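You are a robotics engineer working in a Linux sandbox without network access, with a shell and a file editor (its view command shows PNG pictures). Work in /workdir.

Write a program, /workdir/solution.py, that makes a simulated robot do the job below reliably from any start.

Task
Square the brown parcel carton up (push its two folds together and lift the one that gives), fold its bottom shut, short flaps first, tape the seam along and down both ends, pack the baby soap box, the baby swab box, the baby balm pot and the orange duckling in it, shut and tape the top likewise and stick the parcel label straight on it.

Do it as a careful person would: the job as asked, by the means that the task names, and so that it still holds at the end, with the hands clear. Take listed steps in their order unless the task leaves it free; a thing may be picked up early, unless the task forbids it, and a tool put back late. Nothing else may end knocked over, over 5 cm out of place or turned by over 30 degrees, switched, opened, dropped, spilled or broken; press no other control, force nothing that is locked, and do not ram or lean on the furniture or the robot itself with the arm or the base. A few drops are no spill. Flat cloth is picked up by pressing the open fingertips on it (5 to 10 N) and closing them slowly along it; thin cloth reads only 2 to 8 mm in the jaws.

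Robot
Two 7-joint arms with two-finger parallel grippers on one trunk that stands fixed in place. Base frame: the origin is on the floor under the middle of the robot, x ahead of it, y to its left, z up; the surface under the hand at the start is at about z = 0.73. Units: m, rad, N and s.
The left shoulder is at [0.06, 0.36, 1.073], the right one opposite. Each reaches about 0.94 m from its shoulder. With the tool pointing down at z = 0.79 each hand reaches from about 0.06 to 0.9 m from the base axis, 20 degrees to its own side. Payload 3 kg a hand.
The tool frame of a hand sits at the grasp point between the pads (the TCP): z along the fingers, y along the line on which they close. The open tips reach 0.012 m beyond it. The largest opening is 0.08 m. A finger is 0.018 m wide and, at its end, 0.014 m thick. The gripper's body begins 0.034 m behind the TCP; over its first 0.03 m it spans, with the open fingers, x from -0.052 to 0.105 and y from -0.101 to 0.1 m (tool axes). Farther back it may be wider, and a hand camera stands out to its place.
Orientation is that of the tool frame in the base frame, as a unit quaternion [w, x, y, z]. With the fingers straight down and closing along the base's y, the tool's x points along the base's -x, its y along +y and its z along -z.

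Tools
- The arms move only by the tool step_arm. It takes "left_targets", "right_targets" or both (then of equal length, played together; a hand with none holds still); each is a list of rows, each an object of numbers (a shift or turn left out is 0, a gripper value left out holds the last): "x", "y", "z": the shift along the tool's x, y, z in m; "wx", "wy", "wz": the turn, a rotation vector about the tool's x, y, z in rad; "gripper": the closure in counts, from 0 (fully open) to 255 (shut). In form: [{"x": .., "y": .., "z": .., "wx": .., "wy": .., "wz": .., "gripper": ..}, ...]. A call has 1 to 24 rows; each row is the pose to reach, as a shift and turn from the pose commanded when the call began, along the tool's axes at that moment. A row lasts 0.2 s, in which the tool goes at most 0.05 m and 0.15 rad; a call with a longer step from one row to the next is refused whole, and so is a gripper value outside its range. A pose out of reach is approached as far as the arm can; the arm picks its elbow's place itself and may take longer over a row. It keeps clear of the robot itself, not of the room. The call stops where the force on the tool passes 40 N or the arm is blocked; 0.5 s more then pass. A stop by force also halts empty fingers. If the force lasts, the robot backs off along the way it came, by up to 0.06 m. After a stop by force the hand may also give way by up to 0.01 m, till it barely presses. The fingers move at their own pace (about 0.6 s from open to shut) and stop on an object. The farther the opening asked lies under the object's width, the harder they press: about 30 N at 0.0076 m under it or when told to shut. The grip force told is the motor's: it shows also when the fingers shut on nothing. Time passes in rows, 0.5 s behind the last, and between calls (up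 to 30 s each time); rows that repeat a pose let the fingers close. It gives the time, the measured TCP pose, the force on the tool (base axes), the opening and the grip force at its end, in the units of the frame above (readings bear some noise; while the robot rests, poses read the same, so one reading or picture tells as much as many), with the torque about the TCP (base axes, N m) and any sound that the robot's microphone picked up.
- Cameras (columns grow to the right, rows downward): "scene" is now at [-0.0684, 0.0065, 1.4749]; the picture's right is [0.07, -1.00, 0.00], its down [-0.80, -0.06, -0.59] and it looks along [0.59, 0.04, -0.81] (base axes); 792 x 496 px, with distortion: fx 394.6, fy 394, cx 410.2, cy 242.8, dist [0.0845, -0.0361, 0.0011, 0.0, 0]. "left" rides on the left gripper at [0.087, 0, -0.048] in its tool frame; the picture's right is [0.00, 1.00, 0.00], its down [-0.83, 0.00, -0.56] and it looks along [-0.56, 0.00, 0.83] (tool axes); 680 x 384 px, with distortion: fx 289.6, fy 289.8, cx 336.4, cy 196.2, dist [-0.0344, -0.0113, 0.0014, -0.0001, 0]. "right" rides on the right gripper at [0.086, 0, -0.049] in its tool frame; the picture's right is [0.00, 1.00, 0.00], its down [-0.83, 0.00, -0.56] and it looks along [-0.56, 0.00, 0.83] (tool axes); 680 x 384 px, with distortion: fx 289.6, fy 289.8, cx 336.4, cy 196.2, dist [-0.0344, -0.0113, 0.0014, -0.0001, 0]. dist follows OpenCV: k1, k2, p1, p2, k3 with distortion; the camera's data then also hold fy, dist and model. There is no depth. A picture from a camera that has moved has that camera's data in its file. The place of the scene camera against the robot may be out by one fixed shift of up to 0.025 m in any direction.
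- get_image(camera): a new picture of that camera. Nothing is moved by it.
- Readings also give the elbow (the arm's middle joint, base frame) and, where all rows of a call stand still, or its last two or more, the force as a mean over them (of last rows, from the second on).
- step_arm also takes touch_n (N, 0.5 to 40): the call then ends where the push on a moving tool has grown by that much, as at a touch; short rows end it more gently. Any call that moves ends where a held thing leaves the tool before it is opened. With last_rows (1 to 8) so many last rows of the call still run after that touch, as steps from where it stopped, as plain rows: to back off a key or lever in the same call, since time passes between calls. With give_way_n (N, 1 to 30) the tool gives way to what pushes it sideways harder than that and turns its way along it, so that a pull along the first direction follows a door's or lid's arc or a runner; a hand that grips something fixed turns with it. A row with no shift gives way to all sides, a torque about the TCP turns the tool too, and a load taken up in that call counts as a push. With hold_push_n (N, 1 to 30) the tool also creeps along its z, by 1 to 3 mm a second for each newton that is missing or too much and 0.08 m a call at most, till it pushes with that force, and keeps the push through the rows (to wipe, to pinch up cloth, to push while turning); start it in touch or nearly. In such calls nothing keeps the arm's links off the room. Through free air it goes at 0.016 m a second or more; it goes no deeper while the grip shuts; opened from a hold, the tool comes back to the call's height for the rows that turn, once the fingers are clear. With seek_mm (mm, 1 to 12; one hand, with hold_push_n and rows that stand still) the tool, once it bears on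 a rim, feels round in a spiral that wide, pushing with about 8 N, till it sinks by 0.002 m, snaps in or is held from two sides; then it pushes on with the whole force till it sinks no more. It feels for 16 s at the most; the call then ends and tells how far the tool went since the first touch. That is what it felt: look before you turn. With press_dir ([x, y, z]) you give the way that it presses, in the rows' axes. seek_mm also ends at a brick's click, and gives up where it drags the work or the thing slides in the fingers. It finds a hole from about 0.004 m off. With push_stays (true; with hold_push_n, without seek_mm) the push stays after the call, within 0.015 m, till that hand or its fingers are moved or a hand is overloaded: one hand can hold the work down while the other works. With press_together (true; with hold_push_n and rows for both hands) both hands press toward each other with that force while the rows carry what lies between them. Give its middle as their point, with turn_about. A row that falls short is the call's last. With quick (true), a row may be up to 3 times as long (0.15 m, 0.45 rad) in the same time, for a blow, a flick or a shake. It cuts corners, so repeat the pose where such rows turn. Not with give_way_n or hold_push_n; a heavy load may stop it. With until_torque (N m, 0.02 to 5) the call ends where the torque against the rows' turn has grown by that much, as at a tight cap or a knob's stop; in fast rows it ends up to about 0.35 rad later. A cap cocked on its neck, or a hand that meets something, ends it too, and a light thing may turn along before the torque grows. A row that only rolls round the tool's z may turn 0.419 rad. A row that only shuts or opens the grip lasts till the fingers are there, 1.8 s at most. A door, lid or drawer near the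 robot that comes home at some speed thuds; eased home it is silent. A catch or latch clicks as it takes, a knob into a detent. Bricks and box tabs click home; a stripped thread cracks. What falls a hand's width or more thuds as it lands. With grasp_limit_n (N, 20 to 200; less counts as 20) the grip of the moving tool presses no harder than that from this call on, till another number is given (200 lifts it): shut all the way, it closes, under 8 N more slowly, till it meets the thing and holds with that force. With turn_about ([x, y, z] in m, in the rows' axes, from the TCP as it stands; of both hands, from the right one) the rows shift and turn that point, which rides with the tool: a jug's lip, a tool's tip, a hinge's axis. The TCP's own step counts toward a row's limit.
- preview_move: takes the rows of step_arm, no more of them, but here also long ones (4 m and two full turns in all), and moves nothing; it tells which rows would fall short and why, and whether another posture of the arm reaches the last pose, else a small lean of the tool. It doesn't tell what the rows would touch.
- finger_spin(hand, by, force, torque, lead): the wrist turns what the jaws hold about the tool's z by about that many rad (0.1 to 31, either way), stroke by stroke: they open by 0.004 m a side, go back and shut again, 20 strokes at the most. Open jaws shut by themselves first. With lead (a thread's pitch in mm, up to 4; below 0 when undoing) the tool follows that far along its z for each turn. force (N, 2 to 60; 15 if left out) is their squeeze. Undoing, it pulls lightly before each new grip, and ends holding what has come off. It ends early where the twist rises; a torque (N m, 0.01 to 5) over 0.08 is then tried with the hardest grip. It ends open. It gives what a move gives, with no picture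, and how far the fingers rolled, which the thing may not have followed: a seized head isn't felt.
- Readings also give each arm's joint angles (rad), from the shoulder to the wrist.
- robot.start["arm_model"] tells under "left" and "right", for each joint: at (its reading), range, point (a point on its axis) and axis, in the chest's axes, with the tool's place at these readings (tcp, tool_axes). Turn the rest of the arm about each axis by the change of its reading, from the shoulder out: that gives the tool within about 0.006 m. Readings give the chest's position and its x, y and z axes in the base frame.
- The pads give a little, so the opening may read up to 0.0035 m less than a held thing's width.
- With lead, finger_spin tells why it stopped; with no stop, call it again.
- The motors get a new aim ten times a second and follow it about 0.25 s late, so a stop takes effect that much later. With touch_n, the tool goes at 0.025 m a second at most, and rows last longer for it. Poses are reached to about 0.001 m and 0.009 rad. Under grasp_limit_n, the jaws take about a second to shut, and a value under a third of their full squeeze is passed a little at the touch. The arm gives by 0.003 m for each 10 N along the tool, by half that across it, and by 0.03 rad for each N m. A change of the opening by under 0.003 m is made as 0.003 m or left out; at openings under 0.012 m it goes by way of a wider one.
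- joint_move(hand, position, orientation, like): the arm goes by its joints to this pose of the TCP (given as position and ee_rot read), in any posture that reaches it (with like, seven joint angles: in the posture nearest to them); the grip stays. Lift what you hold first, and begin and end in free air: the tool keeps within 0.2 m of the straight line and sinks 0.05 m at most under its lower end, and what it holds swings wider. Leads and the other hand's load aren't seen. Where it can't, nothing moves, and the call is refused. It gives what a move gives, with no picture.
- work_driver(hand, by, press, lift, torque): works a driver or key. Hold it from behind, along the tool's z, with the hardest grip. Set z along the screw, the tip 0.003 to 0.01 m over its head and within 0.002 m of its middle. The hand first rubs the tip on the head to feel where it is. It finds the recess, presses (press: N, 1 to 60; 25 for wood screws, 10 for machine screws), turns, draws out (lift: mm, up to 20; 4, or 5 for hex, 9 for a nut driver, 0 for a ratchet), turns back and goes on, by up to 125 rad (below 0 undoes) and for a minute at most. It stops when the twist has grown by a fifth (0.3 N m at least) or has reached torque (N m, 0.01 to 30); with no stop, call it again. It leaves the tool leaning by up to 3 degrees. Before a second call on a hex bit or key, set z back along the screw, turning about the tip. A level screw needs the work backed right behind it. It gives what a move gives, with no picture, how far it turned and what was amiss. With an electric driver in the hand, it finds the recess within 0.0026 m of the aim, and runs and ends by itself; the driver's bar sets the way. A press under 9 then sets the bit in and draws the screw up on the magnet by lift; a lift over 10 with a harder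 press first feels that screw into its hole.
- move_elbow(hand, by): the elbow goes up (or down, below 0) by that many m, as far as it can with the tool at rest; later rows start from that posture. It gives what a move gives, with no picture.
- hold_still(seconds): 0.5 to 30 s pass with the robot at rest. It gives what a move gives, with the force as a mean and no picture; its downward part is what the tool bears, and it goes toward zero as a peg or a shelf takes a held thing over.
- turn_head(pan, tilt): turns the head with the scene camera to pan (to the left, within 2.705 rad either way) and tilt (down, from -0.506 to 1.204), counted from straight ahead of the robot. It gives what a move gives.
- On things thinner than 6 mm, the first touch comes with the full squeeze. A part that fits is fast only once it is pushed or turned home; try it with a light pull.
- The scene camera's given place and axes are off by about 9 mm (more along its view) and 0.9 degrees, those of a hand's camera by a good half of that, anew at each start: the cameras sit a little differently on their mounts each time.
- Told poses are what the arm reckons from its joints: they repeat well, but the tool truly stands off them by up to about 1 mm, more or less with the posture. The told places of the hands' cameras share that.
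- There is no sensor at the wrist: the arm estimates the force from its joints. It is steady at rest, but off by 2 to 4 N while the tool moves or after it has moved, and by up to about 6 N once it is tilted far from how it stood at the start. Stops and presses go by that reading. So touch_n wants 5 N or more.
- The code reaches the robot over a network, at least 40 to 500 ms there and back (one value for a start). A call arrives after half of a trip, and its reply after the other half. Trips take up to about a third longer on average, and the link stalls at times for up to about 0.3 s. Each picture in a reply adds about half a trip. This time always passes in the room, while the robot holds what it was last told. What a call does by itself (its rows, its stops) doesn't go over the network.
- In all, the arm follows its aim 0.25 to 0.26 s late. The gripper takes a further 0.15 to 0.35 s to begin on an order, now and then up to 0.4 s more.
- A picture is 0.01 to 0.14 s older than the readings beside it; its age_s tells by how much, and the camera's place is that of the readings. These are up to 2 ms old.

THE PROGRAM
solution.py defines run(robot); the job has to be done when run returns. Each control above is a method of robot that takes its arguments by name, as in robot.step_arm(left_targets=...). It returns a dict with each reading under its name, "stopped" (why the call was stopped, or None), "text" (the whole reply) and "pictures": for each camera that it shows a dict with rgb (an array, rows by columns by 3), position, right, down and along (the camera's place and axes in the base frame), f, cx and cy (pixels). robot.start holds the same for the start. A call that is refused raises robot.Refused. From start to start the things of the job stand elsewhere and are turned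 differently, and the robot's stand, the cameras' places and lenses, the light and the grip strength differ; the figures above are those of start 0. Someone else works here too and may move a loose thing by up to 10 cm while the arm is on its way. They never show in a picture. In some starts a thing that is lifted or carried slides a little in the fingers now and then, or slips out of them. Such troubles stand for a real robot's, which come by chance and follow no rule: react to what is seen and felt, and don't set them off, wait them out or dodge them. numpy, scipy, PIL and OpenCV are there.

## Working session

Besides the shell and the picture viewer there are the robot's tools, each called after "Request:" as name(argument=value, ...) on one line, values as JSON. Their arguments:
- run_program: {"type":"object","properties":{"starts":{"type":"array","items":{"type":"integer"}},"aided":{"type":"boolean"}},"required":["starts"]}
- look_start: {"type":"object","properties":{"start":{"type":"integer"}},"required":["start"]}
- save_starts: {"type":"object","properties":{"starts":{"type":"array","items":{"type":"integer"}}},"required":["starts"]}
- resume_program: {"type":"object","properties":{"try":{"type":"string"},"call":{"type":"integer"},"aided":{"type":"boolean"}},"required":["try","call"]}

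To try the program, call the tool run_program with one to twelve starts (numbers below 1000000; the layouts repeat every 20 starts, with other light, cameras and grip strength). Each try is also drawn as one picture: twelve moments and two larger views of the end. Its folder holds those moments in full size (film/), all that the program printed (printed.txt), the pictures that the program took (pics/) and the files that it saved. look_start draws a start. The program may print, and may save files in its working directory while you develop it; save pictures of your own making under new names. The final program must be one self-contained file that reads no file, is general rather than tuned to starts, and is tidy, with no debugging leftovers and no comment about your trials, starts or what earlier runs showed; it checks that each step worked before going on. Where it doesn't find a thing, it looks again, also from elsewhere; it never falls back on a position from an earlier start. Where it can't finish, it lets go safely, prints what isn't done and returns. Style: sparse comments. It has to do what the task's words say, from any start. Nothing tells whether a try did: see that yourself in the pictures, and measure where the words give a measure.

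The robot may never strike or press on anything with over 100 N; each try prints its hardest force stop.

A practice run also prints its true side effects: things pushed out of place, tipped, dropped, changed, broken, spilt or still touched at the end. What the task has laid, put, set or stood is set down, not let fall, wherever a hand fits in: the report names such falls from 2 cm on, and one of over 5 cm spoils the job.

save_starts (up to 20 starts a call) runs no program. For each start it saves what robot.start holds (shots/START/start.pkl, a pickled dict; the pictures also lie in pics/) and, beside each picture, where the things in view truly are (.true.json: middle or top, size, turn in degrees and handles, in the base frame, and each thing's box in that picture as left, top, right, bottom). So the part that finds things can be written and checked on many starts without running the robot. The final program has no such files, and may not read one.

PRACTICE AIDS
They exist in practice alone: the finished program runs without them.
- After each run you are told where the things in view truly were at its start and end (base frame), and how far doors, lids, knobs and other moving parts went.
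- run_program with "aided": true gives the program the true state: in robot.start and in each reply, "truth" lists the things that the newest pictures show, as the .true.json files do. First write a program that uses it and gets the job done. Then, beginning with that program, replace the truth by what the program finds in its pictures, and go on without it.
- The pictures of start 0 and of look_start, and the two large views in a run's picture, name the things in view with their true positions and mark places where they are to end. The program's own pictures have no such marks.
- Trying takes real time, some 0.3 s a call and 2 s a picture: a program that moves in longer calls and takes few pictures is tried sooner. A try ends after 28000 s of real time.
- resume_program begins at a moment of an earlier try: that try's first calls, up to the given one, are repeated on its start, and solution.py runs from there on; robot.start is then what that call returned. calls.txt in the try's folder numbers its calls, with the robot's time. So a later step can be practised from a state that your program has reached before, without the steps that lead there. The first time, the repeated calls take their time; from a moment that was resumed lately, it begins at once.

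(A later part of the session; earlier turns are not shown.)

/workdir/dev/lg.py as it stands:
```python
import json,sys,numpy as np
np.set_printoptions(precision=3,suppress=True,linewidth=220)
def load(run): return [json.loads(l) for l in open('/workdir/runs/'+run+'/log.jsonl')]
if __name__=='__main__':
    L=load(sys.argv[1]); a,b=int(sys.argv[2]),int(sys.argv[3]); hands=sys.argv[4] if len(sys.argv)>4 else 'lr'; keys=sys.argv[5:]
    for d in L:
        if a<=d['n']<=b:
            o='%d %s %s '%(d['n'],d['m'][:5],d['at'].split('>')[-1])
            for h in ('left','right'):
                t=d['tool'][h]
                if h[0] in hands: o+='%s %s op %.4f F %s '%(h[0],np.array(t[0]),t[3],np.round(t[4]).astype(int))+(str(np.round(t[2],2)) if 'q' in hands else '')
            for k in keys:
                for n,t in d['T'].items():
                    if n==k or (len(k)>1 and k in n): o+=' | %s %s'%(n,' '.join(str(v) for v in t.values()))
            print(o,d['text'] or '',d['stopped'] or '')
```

```bash
cd /workdir && cut -c1-150 runs/100_start126/full.txt; python3 dev/lg.py 100_start126 225 400 r "blue tape gun" | grep "drag\|upend\|_gun" | cut -c1-150 | head -40; ls runs/099_start131/state_4*
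```

```text
== 4 tape the bottom call 224 t=431
  229 find carton 0.473 -0.167 28 91 85 83 48 55 err 1 0 -2 1 -2 -4 1 4 share 0.76
  253 find gun 0.625 -0.335 -147 err 9 -14 0 share 0.72
== 4 tape the bottom call 259 t=534
  264 find carton 0.472 -0.167 29 89 86 82 49 59 err 0 0 -1 -1 -1 -5 2 8 share 0.79
  288 find gun 0.628 -0.328 -149 err 7 -16 0 share 0.58
== 4 tape the bottom call 294 t=637
  299 find carton 0.472 -0.167 30 88 84 82 51 57 err -0 0 -0 -2 -3 -5 4 6 share 0.68
  323 find gun 0.639 -0.332 -143 err 9 -13 -0 share 0.77
== 4 tape the bottom call 329 t=738
  334 find carton 0.472 -0.167 29 89 84 82 49 56 err -0 0 -1 -0 -3 -5 2 4 share 0.77
  358 find gun 0.644 -0.331 -143 err 10 -13 -1 share 0.76
== 4 tape the bottom call 364 t=841
  369 find carton 0.472 -0.168 29 90 85 82 49 54 err -0 -1 -1 -0 -2 -5 2 3 share 0.75
  393 find gun 0.650 -0.338 -141 err 10 -14 0 share 0.75
== 4 tape the bottom call 399 t=941
  404 find carton 0.472 -0.168 29 89 86 84 49 55 err 0 -0 -1 -0 -1 -3 1 3 share 0.76
  428 find gun 0.655 -0.341 -140 err 10 -12 -1 share 0.80
== 4 tape the bottom call 434 t=1045
  439 find carton 0.472 -0.168 29 89 84 84 47 59 err 0 -0 -1 -1 -3 -3 0 8 share 0.71
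  463 find gun 0.661 -0.345 -138 err 10 -13 -0 share 0.79
== 4 tape the bottom call 470 t=1146
  475 find carton 0.472 -0.168 30 88 84 83 51 56 err -0 -0 -0 -2 -3 -4 4 4 share 0.71
  499 find gun 0.634 -0.343 -142 err 10 -12 -1 share 0.78
== 4 tape the bottom call 505 t=1249
  510 find carton 0.472 -0.167 29 88 85 83 48 59 err 0 -0 -1 -1 -1 -4 1 8 share 0.77
  534 find gun 0.651 -0.330 -142 err 10 -12 -0 share 0.76
== 4 tape the bottom call 540 t=1353
  545 find carton 0.472 -0.168 29 90 86 83 55 53 err 0 -0 -1 0 -1 -4 8 2 share 0.75
  569 find gun 0.659 -0.335 -140 err 10 -12 -0 share 0.79
== 4 tape the bottom call 576 t=1457
  581 find carton 0.472 -0.168 29 89 85 83 50 58 err 0 -0 -1 -0 -1 -4 2 6 share 0.74
  605 find gun 0.665 -0.343 -139 err 11 -12 -1 share 0.78
== 4 tape the bottom call 612 t=1562
  617 find carton 0.472 -0.167 29 89 84 83 48 58 err 0 -0 -1 -1 -3 -4 1 7 share 0.74
  641 find gun 0.671 -0.348 -138 err 11 -15 0 share 0.75
== 4 tape the bottom call 648 t=1666
  653 find carton 0.472 -0.167 29 89 85 83 49 54 err -0 0 -1 -1 -2 -5 1 3 share 0.74
  677 find gun 0.656 -0.334 -143 err 10 -15 0 share 0.77
== 4 tape the bottom call 684 t=1769
  689 find carton 0.472 -0.167 29 88 84 83 48 54 err -0 0 -1 -1 -3 -5 1 2 share 0.77
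  713 find gun 0.637 -0.327 -146 err 9 -12 -1 share 0.75
== 4 tape the bottom call 719 t=1871
  724 find carton 0.472 -0.167 29 89 84 83 48 57 err 0 -0 -1 -1 -3 -4 1 6 share 0.70
  748 find gun 0.651 -0.320 -146 err 8 -13 -0 share 0.75
== 4 tape the bottom call 754 t=1972
  759 find carton 0.472 -0.167 29 89 86 83 55 53 err -0 0 -1 -1 -1 -4 8 2 share 0.74
    at 791 step:1725 seal:1350 lay_gun:953 find2:1693 find:781
254 joint drag:1008 r [ 0.73  -0.307  1.079] op 0.0799 F [ 0 -1 -1]  | blue tape gun [0.762, -0.286, 0.779] -147.0 90  
255 step_ drag:1008 r [ 0.73  -0.307  0.896] op 0.0000 F [-2 -1  0]  | blue tape gun [0.762, -0.286, 0.779] -147.0 90  
256 step_ drag:1009 r [ 0.73  -0.307  0.849] op 0.0000 F [-1 -1  0]  | blue tape gun [0.762, -0.286, 0.779] -147.0 90  stopped in row 14 (right hand):
257 step_ drag:1012 r [ 0.571 -0.456  0.846] op 0.0000 F [ 0  0 -2]  | blue tape gun [0.768, -0.282, 0.783] -149.0 90  
258 step_ drag:1012 r [ 0.432 -0.613  0.846] op 0.0000 F [ 0  0 -2]   
259 step_ drag:1014 r [ 0.432 -0.613  1.08 ] op 0.0000 F [-1  0 -2]   
289 joint drag:1008 r [ 0.734 -0.302  1.08 ] op 0.0799 F [-1 -1 -2]  | blue tape gun [0.768, -0.282, 0.783] -149.0 90  
290 step_ drag:1008 r [ 0.734 -0.302  0.896] op 0.0000 F [-3  0  0]  | blue tape gun [0.768, -0.282, 0.783] -149.0 90  
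291 step_ drag:1009 r [ 0.735 -0.302  0.85 ] op 0.0000 F [-2 -1 -2]  | blue tape gun [0.768, -0.281, 0.782] -148.0 90  stopped in row 14 (right hand):
292 step_ drag:1012 r [ 0.57  -0.454  0.847] op 0.0000 F [ 0  0 -2]  | blue tape gun [0.773, -0.274, 0.779] -143.0 90  
293 step_ drag:1012 r [ 0.43  -0.611  0.848] op 0.0000 F [-1  0 -2]   
294 step_ drag:1014 r [ 0.43  -0.609  1.081] op 0.0000 F [-1 -1 -2]   
324 joint drag:1008 r [ 0.743 -0.297  1.08 ] op 0.0799 F [-2  0 -2]  | blue tape gun [0.773, -0.274, 0.779] -143.0 90  
325 step_ drag:1008 r [ 0.742 -0.297  0.896] op 0.0000 F [-1  1 -1]  | blue tape gun [0.773, -0.274, 0.779] -143.0 90  
326 step_ drag:1009 r [ 0.743 -0.296  0.849] op 0.0000 F [-1  0  0]  | blue tape gun [0.772, -0.274, 0.779] -143.0 90  stopped in row 14 (right hand):
327 step_ drag:1012 r [ 0.581 -0.447  0.846] op 0.0000 F [-1  0 -2]  | blue tape gun [0.776, -0.271, 0.779] -142.0 90  
328 step_ drag:1012 r [ 0.435 -0.617  0.845] op 0.0000 F [-1 -1 -2]   
329 step_ drag:1014 r [ 0.434 -0.617  1.08 ] op 0.0000 F [-1 -1 -3]   
359 joint drag:1008 r [ 0.746 -0.294  1.08 ] op 0.0799 F [ 0 -2 -2]  | blue tape gun [0.776, -0.271, 0.779] -142.0 90  
360 step_ drag:1008 r [ 0.747 -0.294  0.896] op 0.0000 F [-2 -1 -2]  | blue tape gun [0.776, -0.271, 0.779] -142.0 90  
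361 step_ drag:1009 r [ 0.747 -0.295  0.849] op 0.0000 F [-2  0 -2]  | blue tape gun [0.776, -0.271, 0.779] -142.0 90  stopped in row 14 (right hand):
362 step_ drag:1012 r [ 0.588 -0.439  0.846] op 0.0000 F [-1  1 -3]  | blue tape gun [0.781, -0.274, 0.779] -141.0 90  
363 step_ drag:1012 r [ 0.436 -0.618  0.846] op 0.0000 F [-1  0 -2]   
364 step_ drag:1014 r [ 0.435 -0.618  1.079] op 0.0000 F [-3  0 -3]   
394 joint drag:1008 r [ 0.751 -0.298  1.08 ] op 0.0799 F [-1  1 -2]  | blue tape gun [0.781, -0.274, 0.779] -141.0 90  
395 step_ drag:1008 r [ 0.751 -0.298  0.897] op 0.0000 F [-1  0 -1]  | blue tape gun [0.781, -0.274, 0.779] -141.0 90  
396 step_ drag:1009 r [ 0.751 -0.298  0.849] op 0.0000 F [-2 -1 -1]  | blue tape gun [0.781, -0.274, 0.779] -141.0 90  stopped in row 15 (right hand):
397 step_ drag:1012 r [ 0.589 -0.44   0.846] op 0.0000 F [-1  0 -2]  | blue tape gun [0.785, -0.274, 0.779] -139.0 90  
398 step_ drag:1012 r [ 0.437 -0.62   0.846] op 0.0000 F [ 0  2 -2]   
399 step_ drag:1014 r [ 0.438 -0.62   1.08 ] op 0.0000 F [-1 -1 -2]   
runs/099_start131/state_4_172.pkl
runs/099_start131/state_4_181.pkl
runs/099_start131/state_4_198.pkl
runs/099_start131/state_4_245.pkl
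```

```bash
cd /workdir; ls; cat mk.sh; wc -l src/*.py; ls runs | tail -5
```

```text
__pycache__
dev
mk.sh
old
pics
runs
shots
solution.py
src
src_079
src_087
src_090
src_095
src_098
src_099
st19
start0
#!/bin/bash
# mk.sh FIRST LAST MAXSET [STATE.pkl]     or: mk.sh final
cd /workdir
if [ "$1" = final ]; then cat src/a_core.py src/b_see.py src/c_job.py src/d_run.py > solution.py
else
  ST=None; BASE=0
  if [ -n "$4" ]; then ST="'$(base64 -w0 $4)'"; BASE=$(basename $4 .pkl | cut -d_ -f3); echo "resume at call $BASE"; fi
  { cat src/a_core.py src/b_see.py src/c_job.py src/d_run.py src/shadow.py; echo "FIRST, LAST, MAXSET, BASE = $1, $2, $3, $BASE"; echo "STATE = $ST"; echo "HOOK = '$(echo "$HOOK" | base64 -w0)'"; } > solution.py
fi
python3 -m py_compile solution.py
  246 src/a_core.py
  113 src/aid.py
  545 src/b_see.py
  791 src/c_job.py
   25 src/d_run.py
  127 src/shadow.py
 1847 total
099_start133
099_start135
099_start136
099_start138
100_start126
```

```bash
cd /workdir; cat src/a_core.py
```

```text
"""Set up a flat carton, tape it, pack four gifts, tape it shut and label it."""
import itertools
from contextlib import contextmanager, suppress

import cv2
import numpy as np
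from scipy import ndimage
from scipy.optimize import least_squares
from scipy.spatial.transform import Rotation

X, Y, Z = np.eye(3)
SIDE = {'left': 1, 'right': -1}
OPEN, SHUT = 0, 255
TABLE = 0.73
TIP = 0.012                     # fingertips beyond the TCP
CLEAR = 1.08                    # TCP height at which a hand passes over everything
BOARD = 0.008                   # thickness of the gift board
FOUND = 0.5                     # share of an outline that has to agree with the pictures
PATIENCE = 6                    # setbacks after which a stage is given up
SURVEY = {                      # x, y, yaw and tilt of the hand
    'right': ((0.45, -0.55, 0, 24), (0.45, -0.2, 0, 0), (0.52, 0.02, 40, 0), (0.55, 0.04, 90, 15), (0.6, 0, 170, 25),
              (0.55, 0, -55, 20)),
    'left': ((0.45, 0.25, 0, 18), (0.45, 0.1, 0, 0), (0.5, 0.2, -45, -5), (0.55, 0.15, -90, 15), (0.62, 0.15, -170, 25),
             (0.56, 0.1, 60, 20))}


class Setback(Exception):
    """A step did not go as planned."""


class Slip(Setback):
    """What was held has left the fingers."""


class NoWay(Setback):
    """The arm found no way by its joints."""


def vec(*a):
    return np.array(a, float)


def unit(v):
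    return v / np.linalg.norm(v)


def sin(deg):
    return np.sin(np.radians(deg))


def cos(deg):
    return np.cos(np.radians(deg))


def bearing(v):
    return np.degrees(np.arctan2(v[1], v[0]))


def wrap(deg, about=0.0, period=360.0):
    return about + (deg - about + period / 2) % period - period / 2


def rot(axis, deg):
    return Rotation.from_rotvec(unit(axis) * np.radians(deg)).as_matrix()


def frame(z, x):
    z = unit(z)
    x = unit(x - z * (x @ z))
    return np.column_stack([x, np.cross(z, x), z])


def down(yaw, tilt=0.0):
    """Fingers down, the camera on the side opposite to yaw; tilt raises the camera."""
    return rot(Z, yaw) @ np.diag([-1.0, 1, -1]) @ rot(Y, tilt)


def by_tips(point, R):
    return point - TIP * R[:, 2], R


def shifted(pose, by):
    return pose[0] + by, pose[1]


def at_height(pose, z):
    return vec(pose[0][0], pose[0][1], z), pose[1]


def counts(opening):
    return int(np.clip(255 * (1 - opening / 0.08), OPEN, SHUT))


def yaw_and_lean(R):
    axis = np.cross(-Z, R[:, 2])
    lean = axis * np.arccos(np.clip(-R[2, 2], -1, 1)) / max(np.linalg.norm(axis), 1e-9)
    return bearing(-(Rotation.from_rotvec(-lean).as_matrix() @ R)[:, 0]), lean


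def azimuth(hand, p):
    return bearing(p - vec(0.06, 0.36 * SIDE[hand], 0))


def wrist_roll(hand, pose):
    """About what the wrist's last joint reads at pose, in degrees."""
    return wrap(SIDE[hand] * (yaw_and_lean(pose[1])[0] - azimuth(hand, pose[0])), -45)


def posture(hand, pose):
    """With the elbow up: the way out from the shoulder, the wrist's distance from it, and the wrist's bend in rad."""
    z = pose[1][:, 2]
    flange = pose[0] - 0.21 * z - vec(0.06, 0.36 * SIDE[hand], 1.073)
    out = unit(flange * (1, 1, 0))
    pitch = np.arctan2(z @ out, -z[2])
    far, high = flange @ out - 0.088 * np.cos(pitch), flange[2] - 0.088 * np.sin(pitch)
    reach = np.hypot(far, high)
    forearm = np.arccos(min(1, (0.0475 + reach ** 2) / (0.786 * reach))) + 0.21 - np.arctan2(high, far)
    return out, reach, np.pi / 2 - pitch - forearm


def within_reach(hand, pose, nearest=0.0):
    out, reach, _ = posture(hand, pose)
    return shifted(pose, 1.1 * (np.clip(reach, nearest, 0.7) - reach) * out)


class Arms:
    """Moves in the base frame. A pose is (position, rotation matrix)."""

    def __init__(self, robot):
        self.robot = robot
        self.now = robot.start
        self.aim = {h: self.pose(h) for h in SIDE}

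    def pose(self, hand):
        w, x, y, z = self.now[hand + '_ee_rot']
        return vec(*self.now[hand + '_position']), Rotation.from_quat([x, y, z, w]).as_matrix()

    def force(self, hand):
        return vec(*self.now[hand + '_wrist_force'])

    def opening(self, hand):
        return self.now[hand + '_opening']

    def wait(self, seconds=0.5):
        self.now = self.robot.hold_still(seconds=seconds)

    def grip(self, hand, value, limit=200):
        self.now = self.robot.step_arm(**{hand + '_targets': [{'gripper': value}] * 2}, grasp_limit_n=limit)
        return self.opening(hand)

    def move(self, ways, speed=0.2, spin=35, grip=None, **options):
        """Take each hand through its poses (m/s, deg/s). True if a touch ended the move."""
        ways = {h: w if isinstance(w, list) else [w] for h, w in ways.items()}
        rows = {h: [] for h in ways}
        last = dict(self.aim)
        for poses in zip(*ways.values()):
            steps = {h: (p - last[h][0], Rotation.from_matrix(last[h][1].T @ R).as_rotvec())
                     for h, (p, R) in zip(ways, poses)}
            seconds = max(max(np.linalg.norm(d) / speed, np.linalg.norm(r) / np.radians(spin))
                          for d, r in steps.values())
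            n = max(1, int(np.ceil(seconds / 0.2 - 1e-6)))
            for h, (d, r) in steps.items():
                p, R = last[h]
                rows[h] += [(p + d * i / n, R @ Rotation.from_rotvec(r * i / n).as_matrix()) for i in range(1, n + 1)]
                last[h] = rows[h][-1]
        for first in range(0, len(next(iter(rows.values()))), 24):
            part = {h: r[first:first + 24] for h, r in rows.items()}
            targets = {h + '_targets': [self.row(h, pose, grip) for pose in r] for h, r in part.items()}
            self.now = self.robot.step_arm(**targets, **options)
            short = 'out of reach' in self.now['text']
            for h in ways:
                self.aim[h] = self.pose(h) if short or self.now['stopped'] else part[h][-1]
            if short:
                raise Setback(next(line for line in self.now['text'].split('\n') if 'out of reach' in line))
            if self.now['stopped']:
                if 'touch_n' in options and 'as was asked' in self.now['stopped']:
                    return True
                raise (Slip if 'left the tool' in self.now['stopped'] else Setback)(self.now['stopped'])
        return False

    def row(self, hand, pose, grip):
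        p, R = self.aim[hand]
        step = np.r_[R.T @ (pose[0] - p), Rotation.from_matrix(R.T @ pose[1]).as_rotvec()]
        row = dict(zip(('x', 'y', 'z', 'wx', 'wy', 'wz'), map(float, step)))
        value = grip.get(hand) if isinstance(grip, dict) else grip
        return row if value is None else dict(row, gripper=value)

    def rise(self, hands, height, **options):
        low = {h: within_reach(h, at_height(self.aim[h], height)) for h in hands if self.aim[h][0][2] < height - 0.002}
        if low:
            self.move(low, **options)

    def carry(self, hand, pose, height, **options):
        """Up to height, across without winding the wrist past its stops, and down onto pose."""
        self.rise([hand], height, **options)
        (p0, R0), (p1, R1) = self.aim[hand], at_height(pose, max(height, pose[0][2]))
        (y0, lean0), (y1, lean1) = yaw_and_lean(R0), yaw_and_lean(R1)
        y0, y1 = (azimuth(hand, p) + SIDE[hand] * wrist_roll(hand, (p, R)) for p, R in ((p0, R0), (p1, R1)))
        self.move({hand: [(p0 + (p1 - p0) * f, Rotation.from_rotvec(lean0 + (lean1 - lean0) * f).as_matrix()
                           @ down(y0 + (y1 - y0) * f)) for f in np.linspace(0, 1, 7)[1:]] + [pose]}, **options)

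    def travel(self, goals, height=CLEAR, grip=None, **options):
        """Empty hands: up to height, across by the joints, and down onto the goals."""
        self.rise(goals, height)
        for hand in sorted(goals, key=lambda h: SIDE[h] * self.aim[h][0][1] - 0.17 * (h == 'right')):
            goal = goals[hand]
            above = within_reach(hand, at_height(goal, max(height, goal[0][2])))
            try:
                self.fly(hand, above)
            except NoWay:
                self.carry(hand, above, height)
                self.fly(hand, above)
        if grip is not None or any(np.linalg.norm(goal[0] - self.aim[h][0]) > 0.001 for h, goal in goals.items()):
            self.move(goals, grip=grip, **options)

    def fly(self, hand, pose, like=None):
        """Go by the joints, through free air, into the posture nearest to like (elbow up if left out)."""
        turn = -SIDE[hand] * np.radians(azimuth(hand, pose[0]))
        like = like or (turn, 0, 0, 2.2, 0, 1.0, np.radians(wrist_roll(hand, pose)))
        x, y, z, w = map(float, Rotation.from_matrix(pose[1]).as_quat())
        try:
            self.now = self.robot.joint_move(hand=hand, position=[float(c) for c in pose[0]],
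                                             orientation=[w, x, y, z], like=[float(q) for q in like])
        except self.robot.Refused as refusal:
            raise NoWay(str(refusal))
        self.aim[hand] = self.pose(hand) if self.now['stopped'] else pose
        if self.now['stopped']:
            raise Setback(self.now['stopped'])

    @contextmanager
    def clamping(self, lowest=np.inf):
        """The hands hold something between them. After a setback they set it down and move apart."""
        try:
            yield
        except Setback:
            left, right = (self.aim[h][0] for h in SIDE)
            if left[2] > lowest:
                self.move({h: shifted(self.aim[h], (lowest - left[2]) * Z) for h in SIDE}, speed=0.025, touch_n=8)
            apart = 0.035 * unit((left - right) * (1, 1, 0))
            self.move({h: shifted(self.aim[h], s * apart) for h, s in SIDE.items()}, speed=0.03)
            raise

    def rest(self, *hands):
        """Lift the hands away to the sides."""
        goals = {h: (vec(0.42, 0.5 if h == 'left' else -0.62, 1.12), down(0)) for h in hands or SIDE}
        self.travel({h: g for h, g in goals.items() if np.linalg.norm(g[0] - self.aim[h][0]) > 0.01})
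```

```bash
cd /workdir; cat src/b_see.py
```

```text
# Shapes. A model maps its parameters (x, y, yaw, ...) to convex parts, each a list of points.

def block(xs, ys, zs):
    return np.array(list(itertools.product(xs, ys, zs)), float)


def drum(x, y, radius, zs):
    return np.array([(x + radius * cos(a), y + radius * sin(a), z) for a in range(0, 360, 18) for z in zs])


def egg(centre, radii):
    return centre + radii * np.array([(cos(a) * cos(b), sin(a) * cos(b), sin(b))
                                      for a in range(0, 360, 24) for b in range(-75, 76, 30)])


def sheet(corner, side, other):
    return corner + block((0, 1), (0, 1), (-0.00175, 0.00175)) @ np.array([side, other, unit(np.cross(side, other))])


def placed(pose, parts):
    R = rot(Z, pose[2])
    return [vec(pose[0], pose[1], TABLE) + part @ R.T for part in parts]


def rigid(*parts):
    return lambda pose: placed(pose, parts)


def clearance(points, columns):
    """How far the points stay off upright blocks, each given by place, yaw, half length, half width, top and rounding."""
    gaps = [1.0]
    for place, yaw, length, width, top, rounding in columns:
        gap = outside(abs((points - place) @ rot(Z, yaw))[:, :2] - (length - rounding, width - rounding)) - rounding
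        gaps.append(outside(np.c_[gap, points[:, 2] - top]).min())
    return min(gaps)


def outside(beyond):
    return np.linalg.norm(np.maximum(beyond, 0), axis=1) + np.minimum(beyond.max(1), 0)


def lying_carton(pose):
    """Placed by its near fold; pose[3] is the angle in that fold."""
    long, short, fold = 0.21 * X, 0.15 * vec(cos(pose[3]), 0, sin(pose[3])), 0.00175 * Z
    return placed(pose, [sheet(corner - half * Y, side, 2 * half * Y) for corner, side, half in (
        (fold, long, 0.1305), (fold + long, short, 0.1265), (3 * fold, short, 0.1265), (3 * fold + short, long, 0.1305))])


def lying_label(height):
    return rigid(block((-0.057, 0.057), (-0.038, 0.038), (height, height + 0.0001)))


def standing_carton(height):
    """pose[3] is the corner's angle, pose[4:] the inward bend of the upper flaps: two short ones, two long ones."""
    def model(pose):
        axes = np.array([X, vec(cos(pose[3]), sin(pose[3]), 0), Z])
        parts = [block((-0.1085, 0.1085), (-0.0783, 0.0783), (0, height - 0.002)) @ axes]
        for (k, s), bend in zip(itertools.product((0, 1), (-1, 1)), pose[4:]):
            out, along = s * axes[k], axes[1 - k] * (0.074, 0.105)[k]
            hinge = out * (0.1065, 0.0765)[k] + (height - (0.004, 0)[k]) * Z
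            parts.append(sheet(hinge - along, 2 * along, 0.0755 * (Z * cos(bend) - out * sin(bend))))
        return placed(pose, parts)
    return model


# Colours. Each maps log(R/G), log(G/B) and the brightness to evidence from -1 to 1.

def least(*terms):
    return np.clip(np.minimum.reduce(terms), -1, 1)


def wood(a, b, v):
    return least((a + b - 0.25) / 0.1, (v - 30) / 20)


def card(a, b, v):
    warm = np.clip(least((a + b - 0.28) / 0.1, (a - 0.25 * (a + b)) / 0.04, (v - 20) / 15), 0, 1)
    return warm * least((0.445 - a / np.maximum(a + b, 0.1)) / 0.04) - 0.6 * (1 - warm)


def tape_brown(a, b, v):
    return least((a + b - 0.72) / 0.12, (a - 0.25) / 0.05)


def blue(a, b, v):
    return least((-a - b - 0.3) / 0.3, (-b - 0.12) / 0.15, (v - 40) / 20)


def blue_or_brown(a, b, v):
    return np.maximum(blue(a, b, v), tape_brown(a, b, v))


def yellow(a, b, v):
    return least((b - a - 0.5) / 0.4, (a + 0.1) / 0.1)


def teal(a, b, v):
    return least((-a - 0.25) / 0.4, (b + 0.28) / 0.1)


def pale(a, b, v):
    return least((0.17 - b) / 0.15, (a + 0.2) / 0.1, (v - 60) / 25)


def orange(a, b, v):
    return least((a - 0.45) / 0.15, (b - 0.2) / 0.1)


def white(a, b, v):
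    return least((v * np.exp(-np.maximum(a + b, 0)) - 120) / 70)


class View:
    """A picture without distortion, and where it was taken from."""

    def __init__(self, camera, picture):
        self.camera = camera
        self.K = np.array([[picture['f'], 0, picture['cx']], [0, picture['fy'], picture['cy']], [0, 0, 1]])
        self.rgb = cv2.undistort(np.ascontiguousarray(picture['rgb']), self.K, vec(*picture['dist']))
        self.eye = vec(*picture['position'])
        self.R = np.column_stack([picture['right'], picture['down'], picture['along']])
        smooth = cv2.GaussianBlur(self.rgb.astype(np.float32), (0, 0), 0.7)
        self.tints = -np.diff(np.log(smooth + 4))
        self.value = smooth.max(2)
        self.maps = {}

    def correct(self, mount, cast):
        self.eye, self.R = self.eye + self.R @ mount[:3], self.R @ Rotation.from_rotvec(mount[3:]).as_matrix()
        self.tints -= cast
        return self

    def depth(self, points):
        return (points - self.eye) @ self.R[:, 2]

    def project(self, points):
        q = (points - self.eye) @ (self.R @ self.K.T)
        return q[..., :2] / np.maximum(q[..., 2:], 0.01)

    def rays(self, pixels):
        rays = np.c_[pixels, np.ones(len(pixels))] @ np.linalg.inv(self.K).T
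        return rays / np.linalg.norm(rays, axis=1)[:, None]

    def sees(self, pixels):
        return np.all((pixels > 2) & (pixels < vec(*self.rgb.shape[1::-1]) - 3), -1)

    def evidence(self, colour, blur=0):
        if (colour, blur) not in self.maps:
            sharp = colour(self.tints[..., 0], self.tints[..., 1], self.value).astype(np.float32)
            self.maps[colour, blur] = cv2.GaussianBlur(sharp, (0, 0), blur) if blur else sharp
        return self.maps[colour, blur]

    def sample(self, colour, pixels, blur=0):
        return ndimage.map_coordinates(self.evidence(colour, blur), [pixels[..., 1], pixels[..., 0]], order=1)

    def share(self, colour, points):
        return np.mean(self.sample(colour, self.project(points)) > 0)

    def silhouette(self, parts):
        """The parts' mask, their points' pixels, and the edges of each part's hull as pairs of indices."""
        pixels = self.project(np.vstack(parts))
        mask = np.zeros(self.rgb.shape[:2], np.uint8)
        edges, first = [], 0
        for part in parts:
            hull = first + cv2.convexHull(pixels[first:first + len(part)].astype(np.float32), returnPoints=False)[:, 0]
            cv2.fillConvexPoly(mask, np.int32(pixels[hull] * 16), 1, shift=4)
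            edges += zip(hull, np.roll(hull, -1))
            first += len(part)
        return mask, pixels, np.array(edges).T

    def cover(self, parts, colour):
        """The wrong colour within the silhouette weighs more than the right one, which other things may share."""
        return np.minimum(self.evidence(colour)[self.silhouette(parts)[0] > 0], 0.3).sum()

    def edge(self, ends):
        """How many pixels of the line between two points show a step in brightness."""
        a, b = self.project(ends)
        length = np.linalg.norm(b - a) + 1e-9
        pixels = np.linspace(a, b, 44)[2:-2, None] + np.arange(-3, 4)[:, None] * (b - a)[::-1] * (1, -1) / length
        light = np.log(8 + ndimage.map_coordinates(self.value, [pixels[..., 1], pixels[..., 0]], order=1, mode='nearest'))
        return length * np.minimum(abs(light[:, 2:] - light[:, :-2]).max(1) / 0.15, 1).mean()

    def outline(self, parts, count):
        """About count places on the silhouette, as weights on the parts' points, and the outward normals there."""
        mask, pixels, (i, j) = self.silhouette(parts)
        lengths = np.linalg.norm(pixels[j] - pixels[i], axis=1)
        ends = np.cumsum(lengths)
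        way = np.linspace(0, ends[-1], 8 * count + 2)[1:-1]
        k = np.searchsorted(ends, way)
        t, rows = (ends[k] - way) / lengths[k], np.arange(len(k))
        weights = np.zeros((len(k), len(pixels)))
        weights[rows, i[k]], weights[rows, j[k]] = t, 1 - t
        normals = (pixels[j] - pixels[i])[k, ::-1] * (1, -1) / lengths[k, None]
        free = np.all([ndimage.map_coordinates(mask, (weights @ pixels + d * normals).T[::-1], order=0) == 0 for d in (2, 5)], 0)
        keep = np.nonzero(free)[0]
        keep = keep[::max(1, len(keep) // count)]
        depths = self.depth(np.vstack(parts))
        weights = weights[keep] / np.maximum(depths, 0.01)
        return weights / weights.sum(1)[:, None], normals[keep]


def fit(model, guess, spread, views, colour, reach):
    """Move the model until its outline lies on the colour's borders. Gives the pose and the share that agrees."""
    guess, spread = vec(*guess), vec(*spread)
    x = np.zeros(len(guess) + 1)    # in units of spread; the last is how far the blur swells the outline
    for reach in np.geomspace(reach, 0.003, 7):
        pose = guess + x[:-1] * spread
        parts = model(pose)
        points = np.vstack(parts)
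        nudged = np.array([np.vstack(model(pose + d)) for d in 1e-3 * np.diag(spread)])
        slopes, gaps, weights, agree = [], [], [], []
        for view in views:
            mix, normals = view.outline(parts, 120)
            seen = view.sees(view.project(mix @ points)) & (view.depth(mix @ points) > 0.04)
            if not seen.any():
                continue
            mix, normals = mix[seen], normals[seen]
            at = view.project(mix @ points)
            scale = view.K[0, 0] / np.median(view.depth(mix @ points))
            span = int(max(3, reach * scale))
            w = max(3, span // 2)
            profile = view.sample(colour, at[:, None] + (np.arange(-span - w, span + w) + 0.5)[:, None] * normals[:, None])
            total = np.pad(np.cumsum(profile, 1), ((0, 0), (1, 0)))
            step = (2 * total[:, w:-w] - total[:, :-2 * w] - total[:, 2 * w:]) / (2 * w)
            offsets = np.arange(-span, span + 1)
            best = np.argmax(step * (1 - 0.3 * (offsets / span) ** 2), 1)
            peak = step[np.arange(len(best)), best]
            near = np.maximum(step - 0.6 * peak[:, None], 0) * (abs(offsets - offsets[best, None]) <= w) + 1e-9
            gap = near @ offsets / near.sum(1) - 0.2 * x[-1]
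            slopes.append(np.c_[np.sum((view.project(mix @ nudged) - at) * normals, -1).T * 1e3, np.full(len(at), 0.2)] / span)
            gaps.append(gap / span)
            weights.append(np.clip(2 * peak - 0.3, 0, 1))
            agree.append((peak > 0.25) & (abs(gap) < 1.5 + 0.001 * scale))
        if not gaps:
            return guess, 0.0
        slopes, gaps, weights = np.vstack(slopes), np.concatenate(gaps), np.concatenate(weights)
        dx = np.zeros(len(x))
        for width in (1, 0.5, 0.3, 0.3):
            w = 4 * weights / (1 + ((gaps - slopes @ dx) / width) ** 2) ** 2
            dx = np.linalg.solve(slopes.T * w @ slopes + np.eye(len(x)), slopes.T @ (w * gaps) - x)
        x += dx
    return guess + x[:-1] * spread, np.concatenate(agree).mean()


def search(model, guess, spread, views, colour, step, radius, yaws):
    """Try the model all over a square round the guess and refine the best few places."""
    grid = np.arange(-radius, radius + step / 2, step)
    shifts = block(grid, grid, (0,))
    poses, scores = [], []
    for yaw in (guess[2], *yaws):
        pose = vec(*guess[:2], yaw, *guess[3:])
        parts, score = model(pose), 0
        for view in views:
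            mix, normals = view.outline(parts, 30)
            points = mix @ np.vstack(parts)
            across = normals @ view.R[:, :2].T * step
            blur = round(0.5 * step * view.K[0, 0] / max(view.eye[2] - points[:, 2].mean(), 0.1) + 0.5)
            for side in (-1, 1):
                score -= side * view.sample(colour, view.project(shifts[:, None] + points + side * across), blur).sum(1)
        poses.append(pose + np.pad(shifts[:, :2], ((0, 0), (0, len(pose) - 2))))
        scores.append(score + np.zeros(len(shifts)))
    poses, scores, fits = np.vstack(poses), np.concatenate(scores), []
    for _ in range(3):
        pose = poses[np.argmax(scores)]
        fits.append(fit(model, pose, spread, views, colour, 2 * step))
        scores[(np.linalg.norm(poses[:, :2] - pose[:2], axis=1) < 2.5 * step) & (abs(poses[:, 2] - pose[2]) < 15)] = -np.inf
    return max(fits, key=lambda found: found[1])


def mount_errors(views):
    """How each camera sits off its told pose: the shifts and turns that make the rays to shared features meet."""
    sift, features = cv2.SIFT_create(contrastThreshold=0.012), []
    for view in views:
        points, marks = sift.detectAndCompute(cv2.cvtColor(view.rgb, cv2.COLOR_RGB2GRAY), None)
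        features.append((view.rays(np.array([p.pt for p in points]) - 0.25), np.sqrt(marks / marks.sum(1)[:, None]),
                         np.array([p.size for p in points])))
    pairs = []
    for (i, one), (j, two) in itertools.combinations(enumerate(views), 2):
        if np.linalg.norm(one.eye - two.eye) < 0.03:
            continue
        (rays1, marks1, sizes1), (rays2, marks2, sizes2) = features[i], features[j]
        planes = np.cross(two.eye - one.eye, rays1 @ one.R.T)
        astray = abs(planes @ two.R @ rays2.T) > 0.05 * np.linalg.norm(planes, axis=1)[:, None]
        unlike = np.sqrt(np.maximum(2 - 2 * marks1 @ marks2.T, 0)) + 2 * astray
        best, (first, second) = unlike.argmin(1), np.partition(unlike, 1)[:, :2].T
        for k in np.nonzero((first < 0.75 * second) & (first < 0.45) & (unlike.argmin(0)[best] == np.arange(len(best))))[0]:
            pairs.append((i, j, rays1[k], rays2[best[k]], max(sizes1[k], sizes2[best[k]])))
    scales = np.repeat((0.004, 0.007), 3)
    cameras = [list(SIDE).index(view.camera) for view in views]
    eyes, Rs = np.array([view.eye for view in views]), np.array([view.R for view in views])

    def meet(x, i, j, rays1, rays2):
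        errors = (x.reshape(2, 6) * scales)[cameras]
        eye, R = eyes + np.einsum('nij,nj->ni', Rs, errors[:, :3]), Rs @ Rotation.from_rotvec(errors[:, 3:]).as_matrix()
        a, b, base = np.einsum('nij,nj->ni', R[i], rays1), np.einsum('nij,nj->ni', R[j], rays2), eye[j] - eye[i]
        normal = np.cross(a, b)
        sine = np.linalg.norm(normal, axis=1) + 1e-9
        far1, far2 = (np.sum(np.cross(base, ray) * normal, 1) / sine ** 2 for ray in (b, a))
        return np.sum(base * normal, 1) / sine, far1, far2, eye[i] + a * far1[:, None], sine

    *matches, sizes = map(np.array, zip(*pairs))
    x = np.zeros(12)
    _, far1, far2, points, sine = meet(x, *matches)
    keep = (far1 > 0.15) & (far2 > 0.15) & (abs(points[:, 2] - TABLE - 0.135) < 0.165) & (points[:, 0] < 1.05) & (sine > 0.1)
    noise = np.hypot(far1, far2) * (0.25 + 0.06 * sizes) / 290
    matches, noise = [m[keep] for m in matches], noise[keep]
    for width in np.geomspace(8, 1.2, 15):
        doubt = noise * np.hypot(1, meet(x, *matches)[0] / noise / width)
        x = least_squares(lambda x: np.r_[meet(x, *matches)[0] / doubt, x], x).x
    return dict(zip(SIDE, x.reshape(2, 6) * scales))


def colour_cast(views):
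    """The camera's tint, from how the wood of the table looks in it."""
    points = block(np.arange(0.25, 0.8, 0.01), np.arange(-0.8, 0.5, 0.01), (TABLE,))
    tints = []
    for view in views:
        pixels = view.project(points)
        u, v = np.int32(pixels[view.sees(pixels)]).T
        tints.append(cv2.blur(view.tints, (5, 5))[v, u])
    a, b = np.vstack(tints).T
    warm = (abs(a + b - 0.55) < 0.25) & (abs(a - b) < 0.2)
    table = warm & (a - b > np.percentile((a - b)[warm], 65) - 0.04)
    return vec(np.median(a[table]) - 0.245, np.median(b[table]) - 0.26)


def border(views, start, way, along):
    """How far from start, going that way, the table top begins."""
    steps = np.arange(0, 0.45, 0.002)
    points = start + steps[:, None, None] * way + np.linspace(-1, 1, 21)[:, None] * along
    total = np.zeros(len(steps))
    for view in views:
        pixels = view.project(points)
        total += (view.sample(wood, pixels) * (pixels[..., 1] < 280)).sum(1)
    return steps[np.argmin(np.cumsum(total))]


class Thing:
    """What a thing looks like, how to look at it (yaw, offset, height), and its pose as last seen."""

    def __init__(self, name, hand, model, colour, pose, spread, step, yaws, vantages):
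        self.name, self.hand, self.model, self.colour = name, hand, model, colour
        self.pose, self.spread, self.step, self.yaws, self.vantages = vec(*pose), vec(*spread), step, yaws, vantages
        self.views, self.seen_at = [], None

    @property
    def place(self):
        return vec(self.pose[0], self.pose[1], 0)

    @property
    def yaw(self):
        return self.pose[2]

    def middle(self):
        points = np.vstack(self.model(self.pose))
        return (points.min(0) + points.max(0)) / 2

    def match(self, views, radius):
        return search(self.model, self.pose, self.spread, views, self.colour, self.step, radius, self.yaws)

    def shows(self, colour, points):
        """The share of the points that have the colour, in the one of its last views that shows them best."""
        return max(view.share(colour, points) for view in self.views)


class Gift(Thing):
    """It stands on the board, or beside it on the table."""

    def __init__(self, name, parts, colour, yaws, **packing):
        super().__init__(name, 'left', lambda pose: [part + self.foot(pose) * Z for part in placed(pose, parts)], colour,
                         (0.5, 0.15, 0), (0.02, 0.02, 30), 0.008, yaws, [(-45, 0.02, 0.3)])
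        self.parts, self.packing = parts, packing
        self.length, self.width, self.height = abs(np.vstack(parts)).max(0)
        self.board, self.lifted, self.rounding, self.roll, self.spare, self.blocked = None, False, 0, 90, {}, []
        self.__dict__.update(packing)

    def toppled(self):
        """The same gift, fallen over sideways or back onto its feet."""
        parts = [part @ rot(X, self.roll).T for part in self.parts]
        low, high = np.vstack(parts).min(0), np.vstack(parts).max(0)
        holds = {0: high[1] - low[1]} if 0 in self.holds else self.holds
        return Gift(self.name, [part - (0, (low[1] + high[1]) / 2, low[2]) for part in parts], self.colour, range(0, 360, 30),
                    **dict(self.packing, holds=holds, spare={}, rounding=0, roll=-self.roll, board=self.board, lifted=True,
                           pose=self.pose.copy()))

    def foot(self, pose):
        return BOARD if self.board is None or clearance(vec(*pose[:2], TABLE)[None], [self.board]) < 0 else 0.0

    def column(self):
        return self.place, self.yaw, self.length, self.width, TABLE + self.foot(self.pose) + self.height, self.rounding


class Gun(Thing):
    """The tape gun, placed by its roller. It lies on its side plate, or after a fall rolled and pitched like this."""

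    def __init__(self, pose, roll=0, pitch=0):
        handle = block((-0.293, -0.164), (0.0235, 0.0425), (0.0145, 0.0435))
        parts = handle, drum(-0.105, 0.06, 0.0357, (0.056, 0.0561))
        if roll:
            parts = [part @ (rot(Y, -pitch) @ rot(X, roll)).T for part in (handle, drum(-0.105, 0.06, 0.052, (0.004, 0.055)))]
            parts = [part + (*(handle - parts[0]).mean(0)[:2], -np.vstack(parts)[:, 2].min()) for part in parts]
        super().__init__('tape gun', 'right', rigid(*parts), blue_or_brown if roll else blue, pose, (0.03, 0.03, 10), 0.012,
                         range(-180, 180, 10), [(0, 0.02, 0.4), (150, 0.06, 0.4)] if roll else [(0, 0.02, 0.3)])
        self.pose, self.roll = pose, roll

    def point(self, x):
        """On the middle line of its handle, if it lies flat."""
        return placed(self.pose, [vec(x, 0.033, 0.029)])[0]

    def hub(self):
        """The top of its roll."""
        roll = self.model(self.pose)[1]
        return vec(*roll.mean(0)[:2], roll[:, 2].max())

    def fallen(self):
        """The ways in which it comes to rest. They share its pose."""
        return [Gun(self.pose, *lie) for lie in ((180, 0), (-90, 21), (90, 0))] + [self]


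class Flat(Thing):
    """The carton as it lies on its side."""

    def __init__(self):
        super().__init__('carton', 'right', lying_carton, card, (0.36, -0.17, 0, 2), (0.03, 0.03, 10, 2), 0.02,
                         range(-60, 61, 10), [(90, 0.17, 0.36), (-30, 0.1, 0.38)])

    def match(self, views, radius):
        pose, _ = super().match(views, radius)
        return max((fit(self.model, (*pose[:3], angle), self.spread, views, card, 0.03) for angle in (2, 10, 18, 26, 34, 42)),
                   key=lambda found: found[1])


class Box(Thing):
    """The squared carton, standing with its upper hinges at the given height."""

    def __init__(self, height):
        self.height = height
        super().__init__('carton', 'right', standing_carton(height), card, (0, 0, 0, 90, 0, 0, 0, 0),
                         (0.03, 0.03, 10, 3, 8, 8, 8, 8), 0.015, range(0, 180, 15),
                         [(yaw, 0.21, 0.27 + height / 2) for yaw in (135, -45)])

    @property
    def rim(self):
        return self.place + (TABLE + self.height) * Z

    @property
    def shorts(self):
        return self.pose[4:6]

    @property
    def longs(self):
        return self.pose[6:]

    def toward(self, way):
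        """Its long and its short axis, each pointing that way."""
        return [axis if axis @ way >= 0 else -axis for axis in rot(Z, self.yaw).T[:2]]

    def bend(self, side):
        """The inward bend of the flap on that side."""
        return self.pose[4 + np.argmax(np.outer((side @ rot(Z, self.yaw))[:2], (-1, 1)))]

    def patch(self, xs, ys, zs):
        """Points along its axes, from the middle of its rim."""
        return self.rim + block(xs, ys, zs) @ rot(Z, self.yaw).T

    def seam(self, above=0.0):
        return self.patch(np.linspace(-0.1, 0.1, 21), (-0.008, 0.008), (0.002 + above,))

    def match(self, views, radius):
        pose, share = super().match(views, radius)
        if abs(wrap(pose[2] - self.yaw)) > 90:
            pose = vec(*pose[:2], pose[2] + 180, *pose[[3, 5, 4, 7, 6]])

        def support(k, bend):
            parts = self.model(np.r_[pose[:k], bend, pose[k + 1:]])
            return sum(v.cover(parts, card) + 3.5 * v.edge(parts[k - 3][[2, 7]]) for v in views) - 6 * abs(bend - pose[k])

        for k in range(4, 8):
            pose[k] = max((pose[k], *range(-70, 91, 4)), key=lambda bend: support(k, bend))
        return fit(self.model, pose, self.spread, views, card, 0.012)


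class Eyes:
    """Finds things by fitting their shapes to the pictures of the hands' cameras."""

    def __init__(self, arms):
        self.arms = arms
        self.errors = {}
        self.doubted = vec(0, 0, 0)

    def snap(self, camera):
        view = View(camera, self.arms.robot.get_image(camera=camera)['pictures'][camera])
        return view.correct(*self.errors[camera]) if self.errors else view

    def look(self, hand, point, yaw, offset, height):
        """Take a picture of the point from that far back along yaw and that high."""
        R = down(yaw, 28 - np.degrees(np.arctan2(offset, height)))
        tcp = point - offset * rot(Z, yaw) @ X + height * Z - R @ vec(0.087, 0, -0.048)
        self.arms.rest('left' if hand == 'right' else 'right')
        self.arms.travel({hand: within_reach(hand, (tcp, R), 0.3)}, grip=OPEN if self.arms.opening(hand) < 0.07 else None)
        return self.snap(hand)

    def survey(self):
        """Look over the table from all sides, and learn the cameras' errors from it."""
        self.errors, views = {}, []
        self.arms.rest()
        for hand, stops in SURVEY.items():
            for x, y, yaw, tilt in stops:
                self.arms.travel({hand: (vec(x, y, CLEAR), down(yaw, tilt))})
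                views.append(self.snap(hand))
            self.arms.rest(hand)
        mounts = mount_errors(views)
        self.errors = {c: (mounts[c], colour_cast([v for v in views if v.camera == c])) for c in SIDE}
        return [view.correct(*self.errors[view.camera]) for view in views]

    def find(self, *forms):
        """Look for a thing where it was, then all over the table. Gives the one of its forms that fits best."""
        first, hand = forms[0], forms[0].hand
        if first.seen_at == self.arms.now['time_s']:
            return first
        for wide in (False, False, True, False, False):
            aim = first.middle()
            if wide:
                views = [self.look(hand, vec(x, y, TABLE), yaw * SIDE[hand], 0.05, 0.47)
                         for x, y in (aim[:2], (0.62, -0.08)) for yaw in (0, -90)]
            else:
                views = [self.look(hand, aim, *vantage) for vantage in first.vantages]
            pose, share, thing = max(((*form.match(views, 0.65 if wide else 0.12), form) for form in forms), key=lambda m: m[1])
            if share > (0.3 if wide else FOUND):
                thing.pose[:], thing.views, first = pose, views, thing
                if not wide and np.linalg.norm((thing.middle() - aim)[:2]) < 0.05:
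                    thing.seen_at = self.arms.now['time_s']
                    return thing
        raise Setback('the %s is not to be found' % first.name)

    def confirm(self, thing, *cameras):
        """A last look from where the hands are now: the thing must still be in its place."""
        views = [self.snap(camera) for camera in cameras]
        _, here = fit(thing.model, thing.pose, 0.1 * thing.spread, views, thing.colour, 0.008)
        pose, there = Thing.match(thing, views, 0.12)
        moved = there > here + 0.1 and np.linalg.norm(pose[:2] - thing.pose[:2]) > 0.012
        if moved and np.linalg.norm(thing.place - self.doubted) > 0.005:
            self.doubted = thing.place
            raise Setback('the %s has been moved' % thing.name)
```

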